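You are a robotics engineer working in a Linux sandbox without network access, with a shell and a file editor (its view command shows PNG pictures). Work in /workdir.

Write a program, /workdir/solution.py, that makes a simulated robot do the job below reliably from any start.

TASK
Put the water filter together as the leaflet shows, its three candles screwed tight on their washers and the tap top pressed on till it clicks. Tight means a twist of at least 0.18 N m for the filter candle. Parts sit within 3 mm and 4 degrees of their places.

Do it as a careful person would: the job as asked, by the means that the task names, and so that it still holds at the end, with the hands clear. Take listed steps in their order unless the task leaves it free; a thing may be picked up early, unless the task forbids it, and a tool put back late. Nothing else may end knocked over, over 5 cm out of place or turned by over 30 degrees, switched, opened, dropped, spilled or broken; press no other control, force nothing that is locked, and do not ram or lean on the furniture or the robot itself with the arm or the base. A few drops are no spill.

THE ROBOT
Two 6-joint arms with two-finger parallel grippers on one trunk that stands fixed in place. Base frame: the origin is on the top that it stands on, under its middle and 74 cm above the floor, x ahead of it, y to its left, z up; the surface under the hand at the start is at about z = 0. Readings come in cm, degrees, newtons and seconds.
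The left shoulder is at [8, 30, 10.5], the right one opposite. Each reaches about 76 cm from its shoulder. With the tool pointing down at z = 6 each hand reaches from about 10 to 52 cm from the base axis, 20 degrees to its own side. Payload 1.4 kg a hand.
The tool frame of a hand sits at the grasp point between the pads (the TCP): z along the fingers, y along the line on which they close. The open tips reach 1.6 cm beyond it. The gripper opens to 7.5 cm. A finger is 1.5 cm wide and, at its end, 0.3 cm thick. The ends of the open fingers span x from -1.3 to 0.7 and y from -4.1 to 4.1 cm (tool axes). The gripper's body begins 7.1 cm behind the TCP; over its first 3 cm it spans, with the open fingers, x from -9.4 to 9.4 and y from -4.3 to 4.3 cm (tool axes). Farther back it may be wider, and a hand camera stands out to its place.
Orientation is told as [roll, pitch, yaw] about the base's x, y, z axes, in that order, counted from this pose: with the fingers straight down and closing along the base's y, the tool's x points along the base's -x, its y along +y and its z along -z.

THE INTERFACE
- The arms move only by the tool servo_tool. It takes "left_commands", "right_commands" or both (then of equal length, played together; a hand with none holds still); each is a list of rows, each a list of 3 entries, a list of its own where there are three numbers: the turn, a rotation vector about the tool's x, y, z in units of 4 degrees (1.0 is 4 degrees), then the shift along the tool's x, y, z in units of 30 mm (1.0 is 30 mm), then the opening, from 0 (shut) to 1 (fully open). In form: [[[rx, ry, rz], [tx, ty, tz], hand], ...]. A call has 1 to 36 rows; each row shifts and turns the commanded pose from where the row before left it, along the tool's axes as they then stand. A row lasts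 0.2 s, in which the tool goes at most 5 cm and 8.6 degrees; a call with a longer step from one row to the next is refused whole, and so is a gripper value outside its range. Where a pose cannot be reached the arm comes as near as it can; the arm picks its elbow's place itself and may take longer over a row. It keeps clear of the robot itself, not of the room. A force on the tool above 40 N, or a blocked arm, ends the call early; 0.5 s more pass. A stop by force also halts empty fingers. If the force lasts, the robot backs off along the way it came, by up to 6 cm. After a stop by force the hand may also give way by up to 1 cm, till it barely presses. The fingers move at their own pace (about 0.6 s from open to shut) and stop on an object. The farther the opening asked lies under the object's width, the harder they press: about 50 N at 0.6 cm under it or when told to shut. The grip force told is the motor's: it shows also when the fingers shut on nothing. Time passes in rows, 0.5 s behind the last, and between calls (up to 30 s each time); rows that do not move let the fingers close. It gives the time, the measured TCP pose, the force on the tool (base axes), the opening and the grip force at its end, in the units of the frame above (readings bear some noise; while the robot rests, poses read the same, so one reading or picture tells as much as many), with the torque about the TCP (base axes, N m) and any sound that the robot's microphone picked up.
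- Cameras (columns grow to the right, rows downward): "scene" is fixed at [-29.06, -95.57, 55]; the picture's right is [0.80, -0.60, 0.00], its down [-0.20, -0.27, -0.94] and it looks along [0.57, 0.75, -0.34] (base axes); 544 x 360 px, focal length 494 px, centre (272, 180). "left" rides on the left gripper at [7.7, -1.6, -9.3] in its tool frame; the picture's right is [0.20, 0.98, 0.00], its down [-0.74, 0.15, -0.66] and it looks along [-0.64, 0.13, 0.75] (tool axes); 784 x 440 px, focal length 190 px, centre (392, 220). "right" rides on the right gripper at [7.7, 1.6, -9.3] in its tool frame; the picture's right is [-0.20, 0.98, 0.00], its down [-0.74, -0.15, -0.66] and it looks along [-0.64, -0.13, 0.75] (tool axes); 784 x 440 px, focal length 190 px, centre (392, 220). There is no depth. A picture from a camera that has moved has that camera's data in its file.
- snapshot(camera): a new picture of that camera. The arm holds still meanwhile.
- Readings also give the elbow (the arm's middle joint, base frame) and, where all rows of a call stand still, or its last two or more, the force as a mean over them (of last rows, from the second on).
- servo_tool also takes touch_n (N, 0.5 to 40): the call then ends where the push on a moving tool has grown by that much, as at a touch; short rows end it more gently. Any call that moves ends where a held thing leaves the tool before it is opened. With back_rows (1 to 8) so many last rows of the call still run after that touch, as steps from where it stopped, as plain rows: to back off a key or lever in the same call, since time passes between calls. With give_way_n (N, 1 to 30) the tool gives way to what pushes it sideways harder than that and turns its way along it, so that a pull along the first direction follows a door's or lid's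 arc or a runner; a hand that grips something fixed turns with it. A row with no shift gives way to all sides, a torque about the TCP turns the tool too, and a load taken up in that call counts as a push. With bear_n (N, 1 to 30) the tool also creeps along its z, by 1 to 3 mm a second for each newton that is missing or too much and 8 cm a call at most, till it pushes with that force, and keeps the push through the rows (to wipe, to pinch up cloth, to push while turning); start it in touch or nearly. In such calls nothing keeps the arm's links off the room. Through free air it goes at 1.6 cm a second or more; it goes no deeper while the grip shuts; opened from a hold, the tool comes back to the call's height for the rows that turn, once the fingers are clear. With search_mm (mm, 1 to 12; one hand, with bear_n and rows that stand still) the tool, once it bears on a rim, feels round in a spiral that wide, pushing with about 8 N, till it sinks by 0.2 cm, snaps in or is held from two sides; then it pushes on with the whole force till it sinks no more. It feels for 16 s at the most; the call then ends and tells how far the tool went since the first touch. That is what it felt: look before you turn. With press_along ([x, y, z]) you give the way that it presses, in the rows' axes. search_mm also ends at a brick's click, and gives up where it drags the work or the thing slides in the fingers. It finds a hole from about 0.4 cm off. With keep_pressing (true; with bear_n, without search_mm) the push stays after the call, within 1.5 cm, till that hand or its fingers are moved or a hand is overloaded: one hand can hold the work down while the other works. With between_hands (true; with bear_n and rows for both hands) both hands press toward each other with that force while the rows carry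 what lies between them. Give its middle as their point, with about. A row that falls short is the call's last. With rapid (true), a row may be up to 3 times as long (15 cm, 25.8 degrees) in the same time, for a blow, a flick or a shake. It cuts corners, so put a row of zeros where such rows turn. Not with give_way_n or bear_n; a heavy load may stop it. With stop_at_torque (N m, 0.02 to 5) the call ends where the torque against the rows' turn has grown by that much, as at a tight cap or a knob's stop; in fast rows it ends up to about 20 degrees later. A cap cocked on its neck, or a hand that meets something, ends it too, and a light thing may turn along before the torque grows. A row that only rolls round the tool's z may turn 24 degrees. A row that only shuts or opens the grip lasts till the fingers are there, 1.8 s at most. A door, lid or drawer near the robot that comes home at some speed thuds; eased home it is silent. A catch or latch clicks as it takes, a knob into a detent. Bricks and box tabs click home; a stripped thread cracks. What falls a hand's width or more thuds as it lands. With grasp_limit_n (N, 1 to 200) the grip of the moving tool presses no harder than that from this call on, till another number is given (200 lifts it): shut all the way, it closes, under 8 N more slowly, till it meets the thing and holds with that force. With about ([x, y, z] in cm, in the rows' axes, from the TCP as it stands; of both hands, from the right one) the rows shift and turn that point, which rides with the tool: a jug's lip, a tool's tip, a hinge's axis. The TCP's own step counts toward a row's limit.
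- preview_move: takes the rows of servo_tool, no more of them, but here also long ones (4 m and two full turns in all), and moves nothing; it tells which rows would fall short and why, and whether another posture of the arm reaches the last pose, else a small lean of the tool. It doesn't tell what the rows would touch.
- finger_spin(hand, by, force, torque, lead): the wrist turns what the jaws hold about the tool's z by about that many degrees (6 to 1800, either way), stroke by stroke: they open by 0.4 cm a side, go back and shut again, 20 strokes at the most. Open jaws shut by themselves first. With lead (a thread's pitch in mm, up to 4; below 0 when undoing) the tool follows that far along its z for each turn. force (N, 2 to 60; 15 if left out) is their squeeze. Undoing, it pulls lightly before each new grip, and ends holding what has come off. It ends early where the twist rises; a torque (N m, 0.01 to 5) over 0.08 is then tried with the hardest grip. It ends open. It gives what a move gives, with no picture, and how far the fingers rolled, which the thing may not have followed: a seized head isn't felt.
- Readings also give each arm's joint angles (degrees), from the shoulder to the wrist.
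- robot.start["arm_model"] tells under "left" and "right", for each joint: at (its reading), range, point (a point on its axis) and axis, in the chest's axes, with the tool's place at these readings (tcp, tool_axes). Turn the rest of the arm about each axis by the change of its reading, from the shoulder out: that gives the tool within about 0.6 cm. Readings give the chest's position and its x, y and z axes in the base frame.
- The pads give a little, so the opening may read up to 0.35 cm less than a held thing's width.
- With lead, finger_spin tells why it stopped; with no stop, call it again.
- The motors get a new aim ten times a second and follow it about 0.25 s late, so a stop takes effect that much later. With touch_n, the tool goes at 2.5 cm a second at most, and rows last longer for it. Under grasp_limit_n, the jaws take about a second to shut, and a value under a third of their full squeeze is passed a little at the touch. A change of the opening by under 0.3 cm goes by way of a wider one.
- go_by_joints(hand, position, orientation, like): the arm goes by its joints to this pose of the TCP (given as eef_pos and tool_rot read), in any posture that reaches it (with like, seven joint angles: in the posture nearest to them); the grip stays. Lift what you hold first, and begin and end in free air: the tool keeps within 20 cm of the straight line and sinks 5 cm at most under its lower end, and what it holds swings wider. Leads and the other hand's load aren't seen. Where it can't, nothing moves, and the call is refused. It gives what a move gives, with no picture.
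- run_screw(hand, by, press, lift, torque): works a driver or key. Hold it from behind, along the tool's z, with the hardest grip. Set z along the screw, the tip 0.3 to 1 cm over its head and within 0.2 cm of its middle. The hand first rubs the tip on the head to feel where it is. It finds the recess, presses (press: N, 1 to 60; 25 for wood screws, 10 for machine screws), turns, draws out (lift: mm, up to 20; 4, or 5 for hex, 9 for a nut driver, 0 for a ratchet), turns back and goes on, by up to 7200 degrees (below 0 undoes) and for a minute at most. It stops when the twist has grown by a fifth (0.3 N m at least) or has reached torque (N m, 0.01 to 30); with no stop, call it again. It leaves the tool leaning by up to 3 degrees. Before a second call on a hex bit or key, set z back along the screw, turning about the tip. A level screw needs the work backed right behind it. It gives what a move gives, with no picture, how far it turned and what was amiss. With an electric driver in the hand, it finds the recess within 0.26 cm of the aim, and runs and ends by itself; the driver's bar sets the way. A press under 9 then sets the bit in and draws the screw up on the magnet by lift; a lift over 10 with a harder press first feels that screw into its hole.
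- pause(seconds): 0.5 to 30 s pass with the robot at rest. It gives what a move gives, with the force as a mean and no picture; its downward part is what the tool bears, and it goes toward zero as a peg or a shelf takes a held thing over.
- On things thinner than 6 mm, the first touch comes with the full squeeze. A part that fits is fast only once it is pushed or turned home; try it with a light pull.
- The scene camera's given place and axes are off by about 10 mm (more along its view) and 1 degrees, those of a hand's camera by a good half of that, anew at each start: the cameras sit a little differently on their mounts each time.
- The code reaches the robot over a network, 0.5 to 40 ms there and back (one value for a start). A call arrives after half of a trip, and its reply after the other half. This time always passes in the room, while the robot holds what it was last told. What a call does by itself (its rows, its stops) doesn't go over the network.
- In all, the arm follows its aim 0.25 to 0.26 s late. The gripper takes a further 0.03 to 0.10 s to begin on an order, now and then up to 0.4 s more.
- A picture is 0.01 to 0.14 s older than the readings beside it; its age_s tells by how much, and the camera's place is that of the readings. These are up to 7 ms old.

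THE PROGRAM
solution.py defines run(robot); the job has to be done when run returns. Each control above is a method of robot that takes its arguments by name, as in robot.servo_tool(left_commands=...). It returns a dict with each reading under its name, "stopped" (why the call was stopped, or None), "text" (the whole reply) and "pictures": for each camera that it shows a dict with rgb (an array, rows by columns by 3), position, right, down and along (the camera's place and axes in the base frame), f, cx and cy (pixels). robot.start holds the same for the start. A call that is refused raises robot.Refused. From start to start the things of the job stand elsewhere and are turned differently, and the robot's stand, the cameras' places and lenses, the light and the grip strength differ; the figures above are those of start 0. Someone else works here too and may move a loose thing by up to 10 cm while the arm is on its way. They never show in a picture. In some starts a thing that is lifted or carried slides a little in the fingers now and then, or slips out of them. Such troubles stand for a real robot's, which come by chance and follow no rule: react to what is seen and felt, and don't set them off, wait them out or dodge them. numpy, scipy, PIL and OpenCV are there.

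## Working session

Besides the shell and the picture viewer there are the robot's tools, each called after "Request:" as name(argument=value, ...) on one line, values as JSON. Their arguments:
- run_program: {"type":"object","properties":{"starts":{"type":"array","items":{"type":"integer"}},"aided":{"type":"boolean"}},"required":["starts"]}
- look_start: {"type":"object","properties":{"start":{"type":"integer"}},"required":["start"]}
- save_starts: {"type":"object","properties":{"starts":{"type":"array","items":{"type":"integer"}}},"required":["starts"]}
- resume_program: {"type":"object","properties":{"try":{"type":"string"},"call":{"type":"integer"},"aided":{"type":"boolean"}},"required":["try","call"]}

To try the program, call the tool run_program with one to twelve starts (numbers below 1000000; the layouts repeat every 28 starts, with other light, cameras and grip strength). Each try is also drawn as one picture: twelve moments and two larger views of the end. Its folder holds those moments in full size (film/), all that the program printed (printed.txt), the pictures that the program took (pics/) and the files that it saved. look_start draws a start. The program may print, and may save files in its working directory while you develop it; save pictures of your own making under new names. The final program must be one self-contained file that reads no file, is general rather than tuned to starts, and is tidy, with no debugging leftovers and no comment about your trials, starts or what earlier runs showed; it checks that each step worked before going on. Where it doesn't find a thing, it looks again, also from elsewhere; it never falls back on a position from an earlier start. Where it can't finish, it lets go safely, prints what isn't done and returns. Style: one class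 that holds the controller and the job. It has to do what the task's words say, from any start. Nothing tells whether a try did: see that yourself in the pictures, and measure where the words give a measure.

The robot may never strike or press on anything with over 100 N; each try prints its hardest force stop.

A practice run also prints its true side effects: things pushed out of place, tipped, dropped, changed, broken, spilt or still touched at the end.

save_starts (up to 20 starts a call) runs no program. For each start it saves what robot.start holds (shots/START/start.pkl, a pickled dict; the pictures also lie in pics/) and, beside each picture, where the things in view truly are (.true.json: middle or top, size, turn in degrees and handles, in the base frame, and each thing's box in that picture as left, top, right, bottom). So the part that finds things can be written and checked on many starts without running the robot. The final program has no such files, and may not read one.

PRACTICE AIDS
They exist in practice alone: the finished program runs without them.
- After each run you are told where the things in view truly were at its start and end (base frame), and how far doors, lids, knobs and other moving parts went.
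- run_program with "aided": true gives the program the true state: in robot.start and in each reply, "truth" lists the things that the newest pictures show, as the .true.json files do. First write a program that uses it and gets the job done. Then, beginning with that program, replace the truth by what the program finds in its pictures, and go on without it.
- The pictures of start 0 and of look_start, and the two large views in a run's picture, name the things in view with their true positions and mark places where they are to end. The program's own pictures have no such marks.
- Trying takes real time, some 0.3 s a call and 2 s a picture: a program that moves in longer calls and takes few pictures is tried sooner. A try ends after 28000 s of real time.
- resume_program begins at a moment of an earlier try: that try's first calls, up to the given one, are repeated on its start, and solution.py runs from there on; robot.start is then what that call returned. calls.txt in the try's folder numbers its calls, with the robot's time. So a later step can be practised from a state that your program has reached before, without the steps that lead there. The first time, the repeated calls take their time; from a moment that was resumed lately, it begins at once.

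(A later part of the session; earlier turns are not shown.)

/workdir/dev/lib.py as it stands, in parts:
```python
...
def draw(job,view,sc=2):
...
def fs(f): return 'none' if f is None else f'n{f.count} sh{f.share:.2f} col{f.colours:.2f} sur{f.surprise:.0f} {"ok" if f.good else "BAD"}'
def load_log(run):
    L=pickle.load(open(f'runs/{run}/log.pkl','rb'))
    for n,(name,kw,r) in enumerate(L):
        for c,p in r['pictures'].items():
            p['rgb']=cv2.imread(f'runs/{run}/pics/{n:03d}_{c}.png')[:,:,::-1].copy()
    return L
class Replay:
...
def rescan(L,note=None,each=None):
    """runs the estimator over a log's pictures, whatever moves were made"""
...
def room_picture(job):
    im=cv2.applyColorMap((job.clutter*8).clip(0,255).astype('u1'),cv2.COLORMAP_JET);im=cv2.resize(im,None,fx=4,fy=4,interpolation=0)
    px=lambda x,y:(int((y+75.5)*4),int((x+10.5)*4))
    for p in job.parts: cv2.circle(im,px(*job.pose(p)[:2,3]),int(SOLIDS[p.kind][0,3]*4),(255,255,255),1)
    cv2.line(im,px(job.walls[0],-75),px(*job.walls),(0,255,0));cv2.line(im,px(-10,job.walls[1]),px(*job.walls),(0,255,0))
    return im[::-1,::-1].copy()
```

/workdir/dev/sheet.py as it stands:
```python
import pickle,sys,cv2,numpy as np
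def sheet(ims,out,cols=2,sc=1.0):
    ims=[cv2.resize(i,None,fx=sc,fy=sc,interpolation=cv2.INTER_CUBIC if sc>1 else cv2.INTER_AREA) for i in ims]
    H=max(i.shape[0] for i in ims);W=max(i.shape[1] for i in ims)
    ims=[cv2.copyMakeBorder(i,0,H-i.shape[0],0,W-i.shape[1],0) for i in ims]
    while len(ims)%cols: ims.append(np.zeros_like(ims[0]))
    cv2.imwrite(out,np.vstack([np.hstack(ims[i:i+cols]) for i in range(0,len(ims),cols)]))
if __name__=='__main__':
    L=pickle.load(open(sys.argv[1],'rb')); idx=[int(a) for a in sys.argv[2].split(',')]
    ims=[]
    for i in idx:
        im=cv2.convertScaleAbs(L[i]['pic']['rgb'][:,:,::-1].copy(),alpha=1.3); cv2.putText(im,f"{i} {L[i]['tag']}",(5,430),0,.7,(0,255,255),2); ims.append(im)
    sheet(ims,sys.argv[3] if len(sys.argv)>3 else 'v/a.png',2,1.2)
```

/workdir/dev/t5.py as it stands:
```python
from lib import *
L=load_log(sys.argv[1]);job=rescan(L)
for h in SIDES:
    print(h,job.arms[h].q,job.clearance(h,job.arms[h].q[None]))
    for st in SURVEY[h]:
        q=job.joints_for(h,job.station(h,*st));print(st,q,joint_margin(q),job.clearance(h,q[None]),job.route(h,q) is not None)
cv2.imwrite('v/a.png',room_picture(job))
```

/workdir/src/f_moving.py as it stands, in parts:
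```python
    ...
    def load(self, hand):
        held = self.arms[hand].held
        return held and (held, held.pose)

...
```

View /workdir/v/a.png

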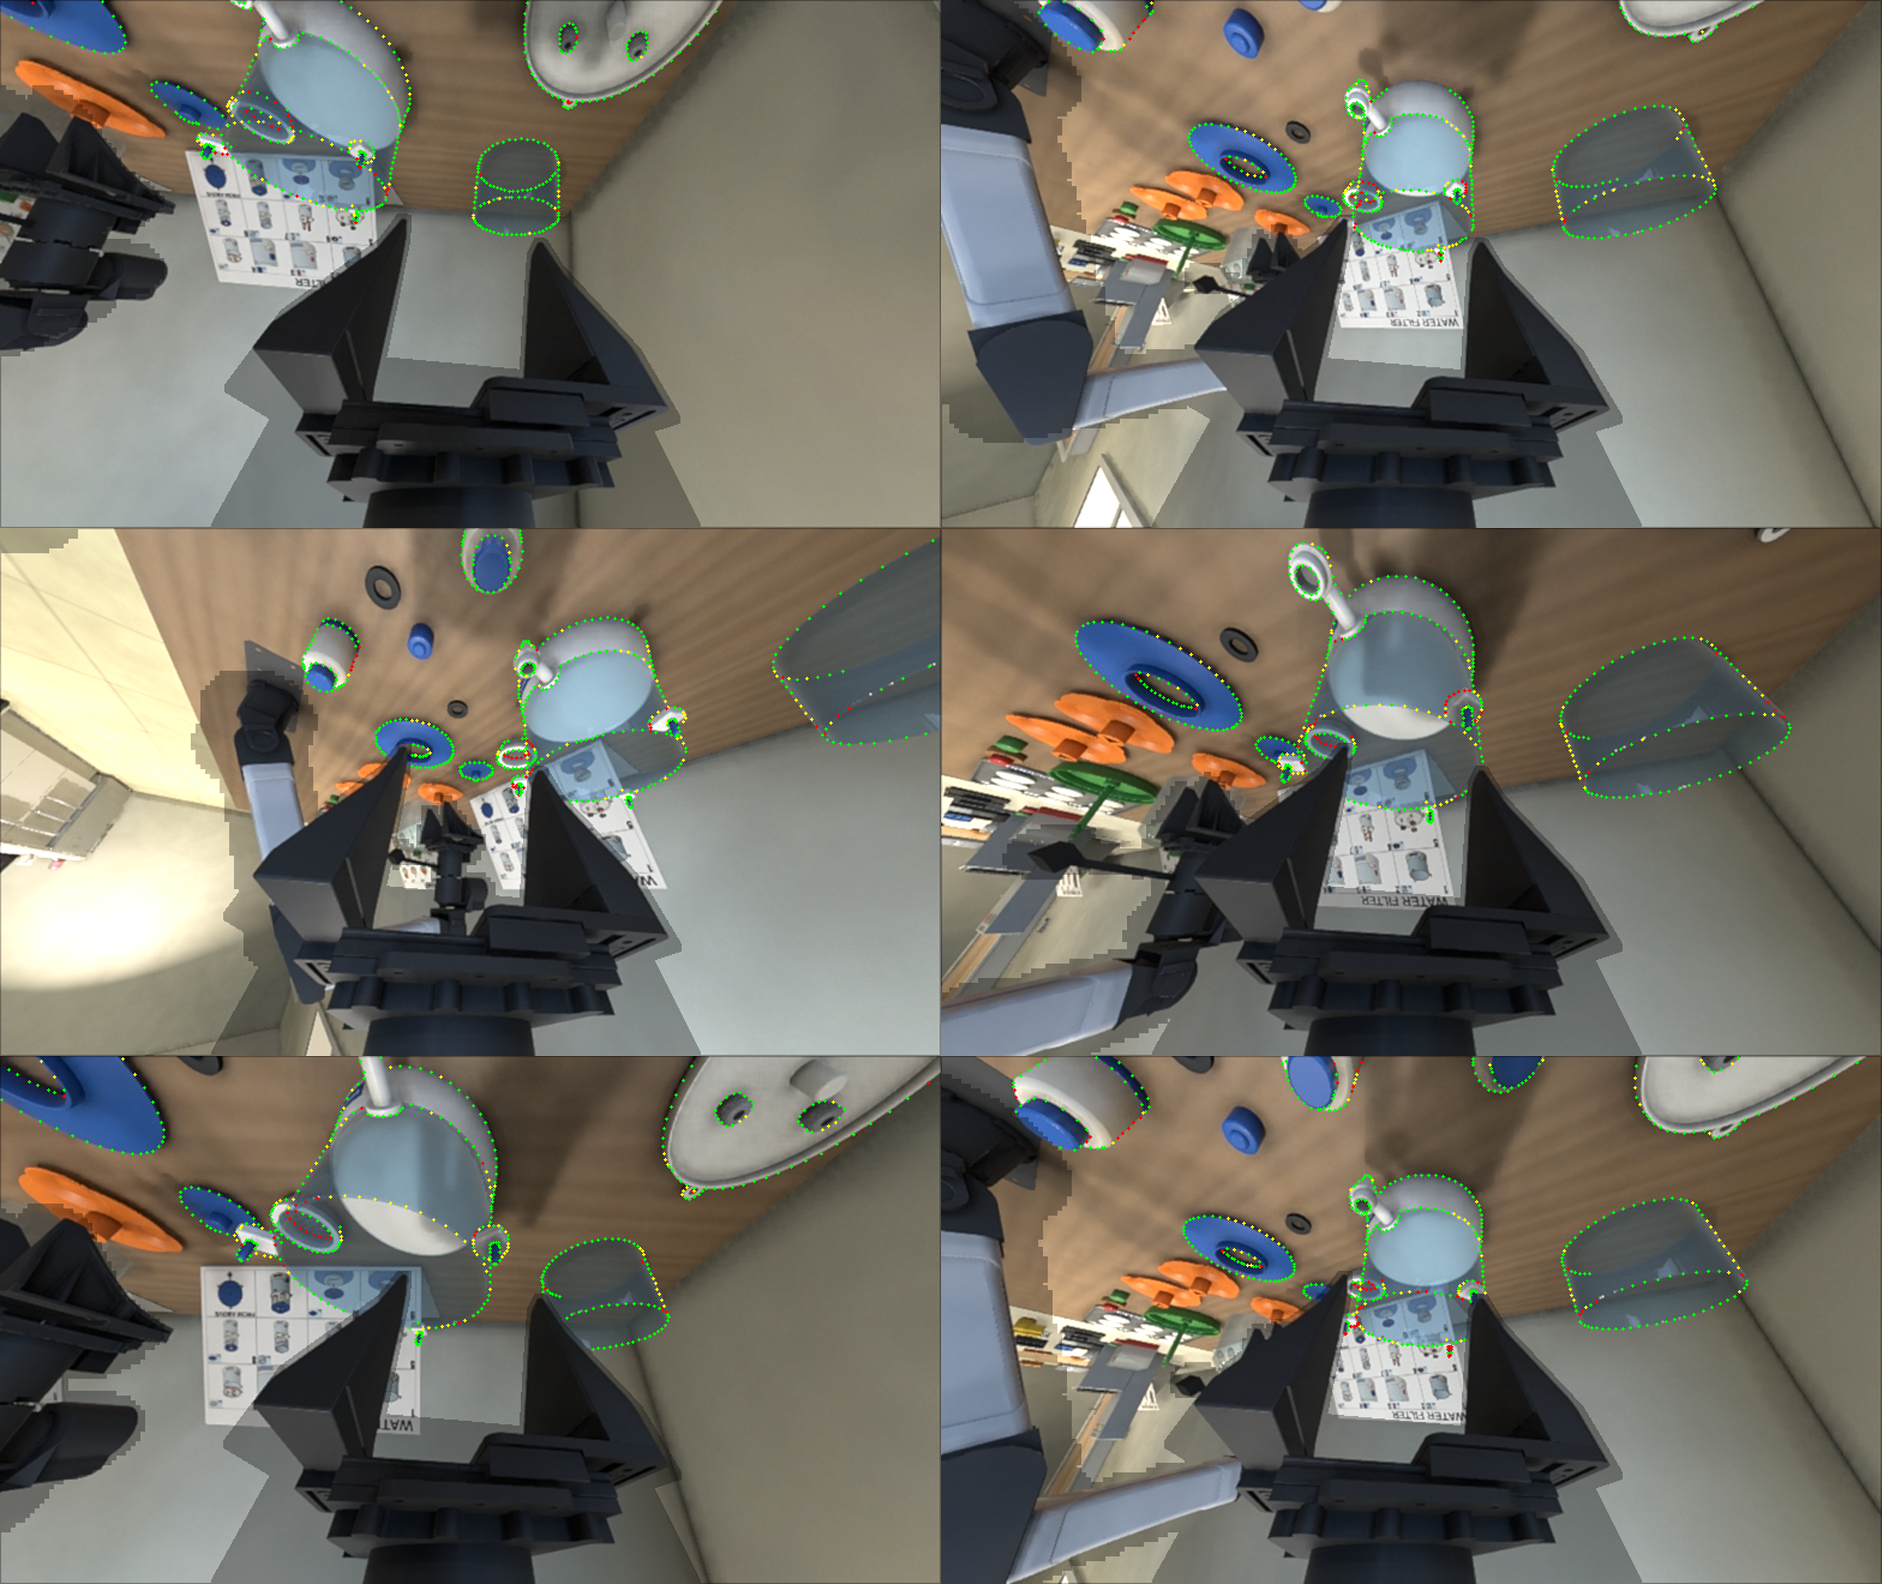

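```bash
cd /workdir; ls runs/008_start0/pics/*.png; cat runs/008_start0/calls.txt
```

```text
runs/008_start0/pics/000_left.png
runs/008_start0/pics/000_right.png
runs/008_start0/pics/000_scene.png
runs/008_start0/pics/005_left.png
runs/008_start0/pics/007_left.png
runs/008_start0/pics/010_right.png
runs/008_start0/pics/012_right.png
runs/008_start0/pics/015_right.png
1 3.6 s servo_tool
2 6.9 s servo_tool
3 8.0 s servo_tool
4 8.0 s snapshot
5 11.3 s servo_tool
6 11.3 s snapshot
7 12.6 s servo_tool
8 12.6 s snapshot
9 15.3 s servo_tool
10 15.3 s snapshot
11 18.3 s servo_tool
12 18.3 s snapshot
```

```bash
cd /workdir; df -h . | tail -1; python3 - <<'E'
p='dev/lib.py';s=open(p).read()
s=s.replace("""    for n,(name,kw,r) in enumerate(L):
        for c,p in r['pictures'].items():
            p['rgb']=cv2.imread(f'runs/{run}/pics/{n:03d}_{c}.png')[:,:,::-1].copy()
""","""    for c in ('left','right','scene'):
        files=sorted(glob.glob(f'runs/{run}/pics/*_{c}.png'),key=lambda f:int(os.path.basename(f).split('_')[0]))
        ps=[r['pictures'][c] for name,kw,r in L if c in r['pictures']]
        for p,f in zip(ps[::-1],files[::-1]): p['rgb']=cv2.imread(f)[:,:,::-1].copy()
""")
open(p,'w').write(s)
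E
python3 dev/t5.py 008_start0
```

```text
/dev/vda        252G  1.8G   80G   3% /
left [-39.81   3.03  72.76  82.7    0.9   -0.75] [2.58]
(0, 32, 25, 24) [-0.03  6.36 69.15 80.8   0.41 -1.91] 7.204775633246641 [3.72] True
(40, 30, 25, 22) [-38.95   3.8   71.16  83.11   1.51  -1.11] 4.889625537173728 [2.33] True
(70, 28, 25, 20) [-68.27   0.88  73.27  85.48   2.06  -0.51] 2.51723629746148 [-6.08] True
(45, 20, 22, 4) [-43.79  -4.1   85.66  94.63   1.45  -0.67] -6.626159486692146 [-4.58] True
(-40, 28, 25, 20) [38.86  1.08 73.64 85.44 -0.64 -2.79] 2.559103175292705 [-8.22] True
(-60, 20, 22, 4) [58.37 -4.85 86.17 94.72 -0.52 -3.56] -6.71703203460315 [-11.88] True
(-5, 22, 24, 10) [ 4.68 -2.88 79.46 93.91  0.38 -2.22] -5.908968306105891 [-4.15] True
right [64.57  2.12 72.06 81.83  0.98  1.52] [2.8]
(0, 32, 25, 24) [ 0.27  4.59 71.11 79.1   2.17  2.06] 8.898688562464628 [4.] True
(35, 32, 25, 24) [34.87  4.63 70.79 79.14  1.33  1.83] 8.858520960232326 [4.] True
(65, 30, 25, 22) [64.46  2.06 72.47 81.57  0.79  1.57] 6.432669533862409 [2.77] True
(55, 20, 22, 4) [54.7  -5.67 86.66 93.49  0.91  1.44] -5.491185726960921 [-3.89] True
(10, 22, 24, 10) [10.31 -4.58 80.82 92.68  1.8   2.13] -4.684136170338917 [-3.41] True
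```

View /workdir/v/a.png

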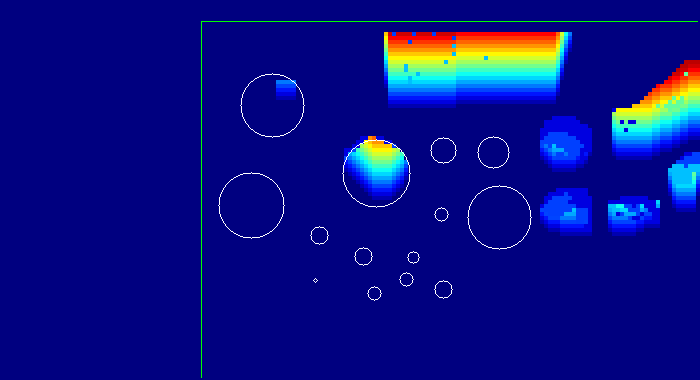

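```bash
cd /workdir; cat > dev/t6.py <<'E'
from lib import *
L=load_log(sys.argv[1]);ims=[]
def each(job,v,n):
    print(n,v.hand,job.walls,[(p.kind,fs(v.fits.get(p.at))) for p in job.parts if v.fits.get(p.at) and not v.fits[p.at].good]);ims.append(draw(job,v,1))
job=rescan(L,lambda w,v,p,pl,f:f and f.share>.3 and print('    try',p.kind,pl,fs(f)),each)
sel=list(map(int,sys.argv[2].split(','))) if len(sys.argv)>2 else range(min(5,len(ims)))
sheet([ims[i] for i in sel]+[room_picture(job)],'v/a.png',2,1.1)
E
python3 dev/t6.py 008_start1
```

```text
    try lid [33.  9.] n20 sh0.50 col0.98 sur8 BAD
    try cap [29.  9.] n13 sh0.46 col0.98 sur3 BAD
    try cap [34.  8.] n13 sh0.46 col0.97 sur2 BAD
    try candle [31.12 18.38] n51 sh0.75 col0.92 sur14 ok
    try candle [ 8.62 58.5 ] n60 sh0.70 col0.89 sur3 ok
    try strainer [45. 19.] n40 sh0.75 col0.82 sur1 ok
    try tap top [20.37 31.07] n21 sh1.00 col0.88 sur0 ok
    try washer [21.3 21.6] n15 sh0.87 col0.79 sur0 ok
    try washer [20.85 37.8 ] n20 sh0.90 col0.85 sur0 ok
    try washer [37.5  56.25] n16 sh0.88 col0.59 sur0 BAD
    try washer [10.5 37.8] n21 sh0.48 col0.01 sur9 BAD
    try seal [22.2 50.7] n14 sh1.00 col0.93 sur0 ok
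0 left [66. 83.] []
    try cap [46. 10.] n30 sh1.00 col0.97 sur4 ok
    try washer [ 37.5 -45. ] n30 sh0.43 col0.00 sur4 BAD
0 right [66. 83.] []
    try base [40. 40.] n219 sh0.61 col0.88 sur2 ok
4 left [76. 83.] []
6 right [75. 83.] []
    try base [38. 40.] n180 sh0.60 col0.85 sur1 ok
    try lid [22. 10.] n69 sh0.81 col0.89 sur0 ok
    try tank [ 51. -27.] n150 sh0.38 col0.99 sur19 BAD
8 right [83. 83.] []
    try base [37. 40.] n153 sh0.52 col0.81 sur3 BAD
    try tank [39. 40.] n64 sh0.34 col0.70 sur0 BAD
10 right [83. 83.] []
```

View /workdir/v/a.png

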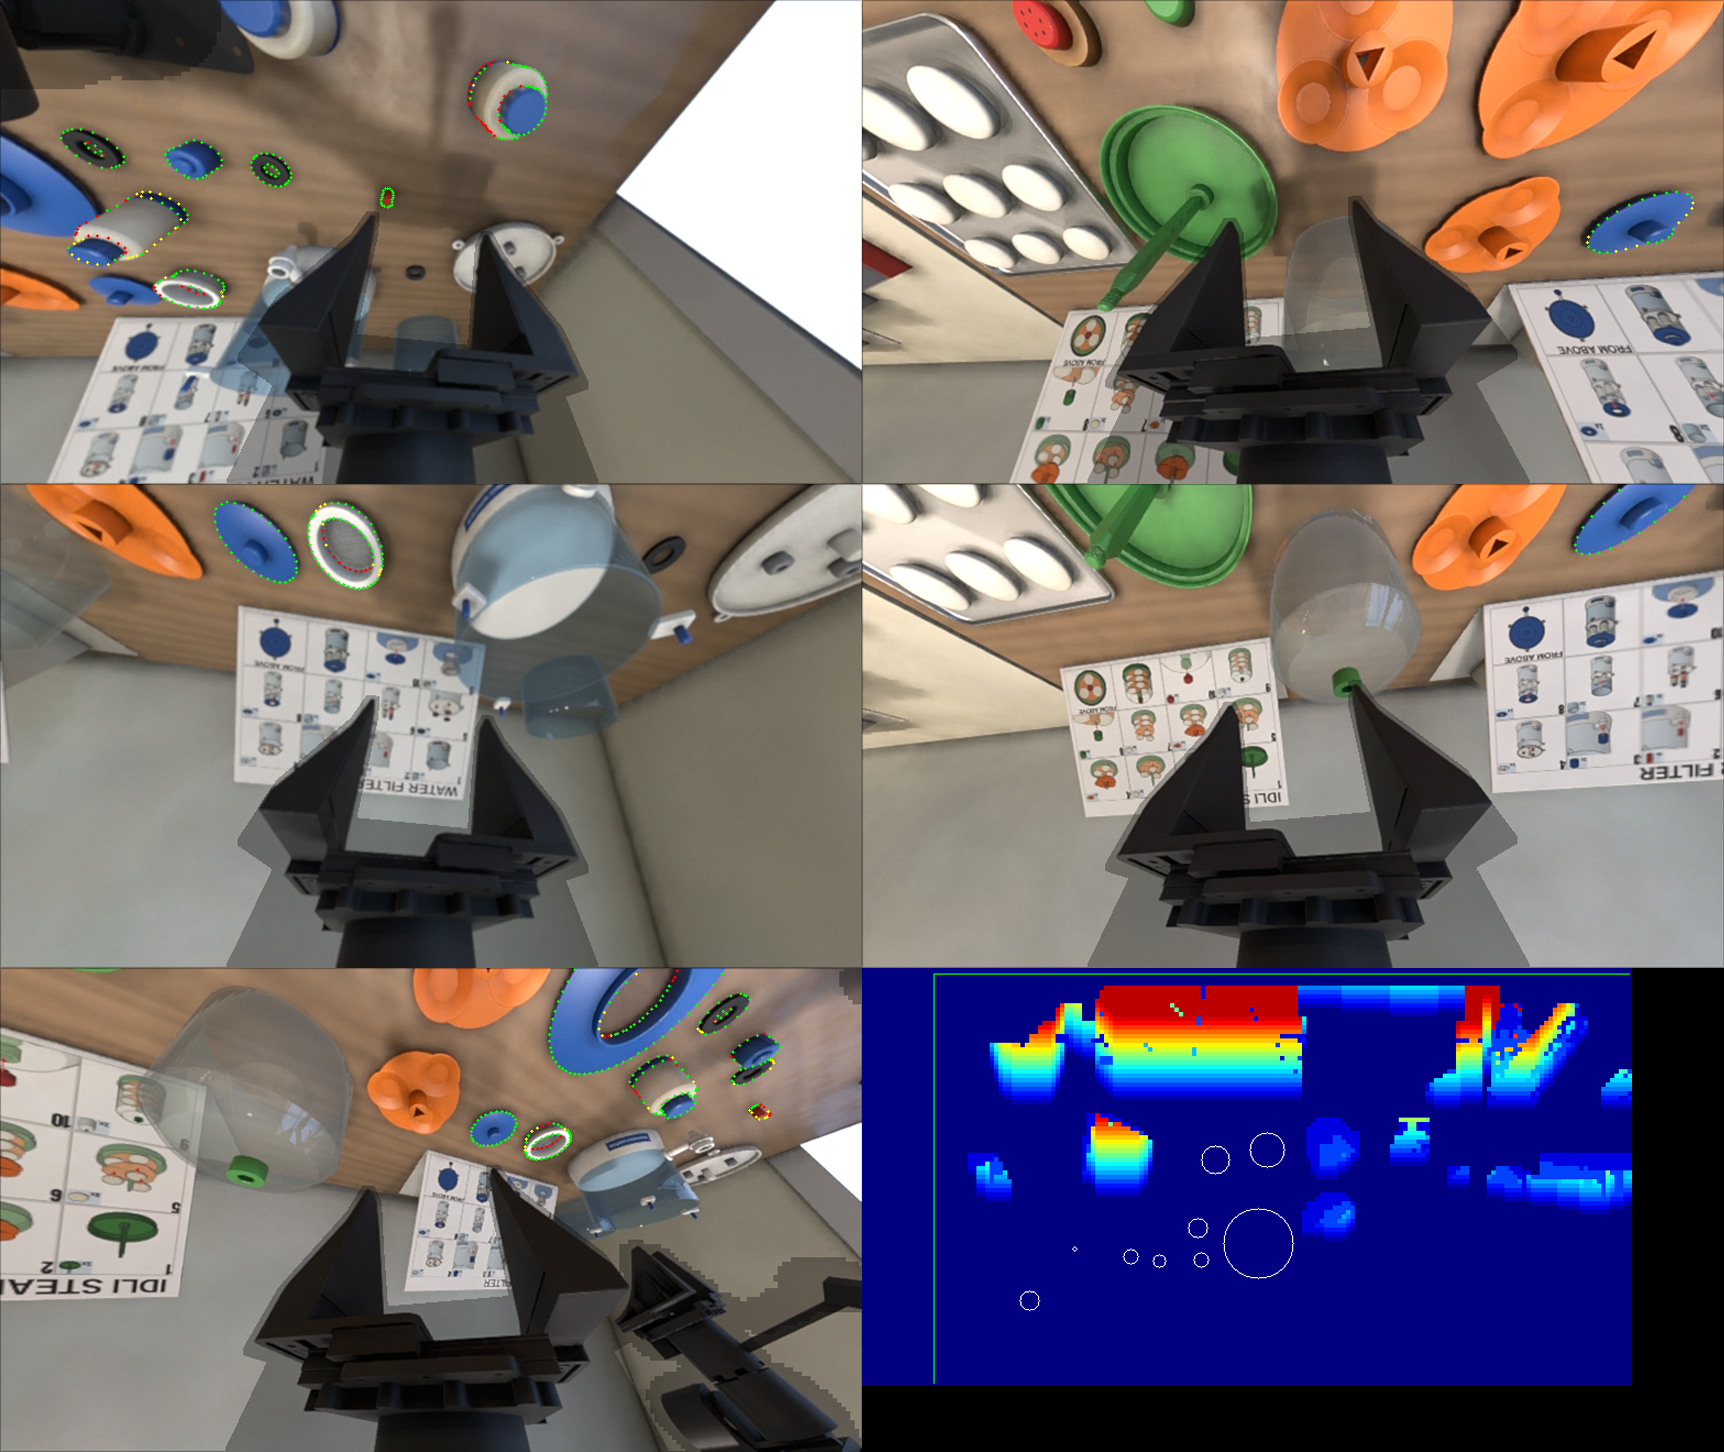

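```bash
cd /workdir; cat > dev/t7.py <<'E'
from lib import *
L=pickle.load(open('runs/006_start0/log.pkl','rb'))
def crop(i,x0,y0,x1,y1,sc): return cv2.resize(cv2.convertScaleAbs(L[i]['pic']['rgb'][y0:y1,x0:x1,::-1].copy(),alpha=1.4),None,fx=sc,fy=sc,interpolation=cv2.INTER_CUBIC)
sheet([crop(4,150,0,450,200,3),crop(25,440,0,740,280,2.5),crop(57,250,20,550,220,3),crop(53,220,0,620,260,2.3)],'v/a.png',2)
E
python3 dev/t7.py
```

```text
(no output)
```

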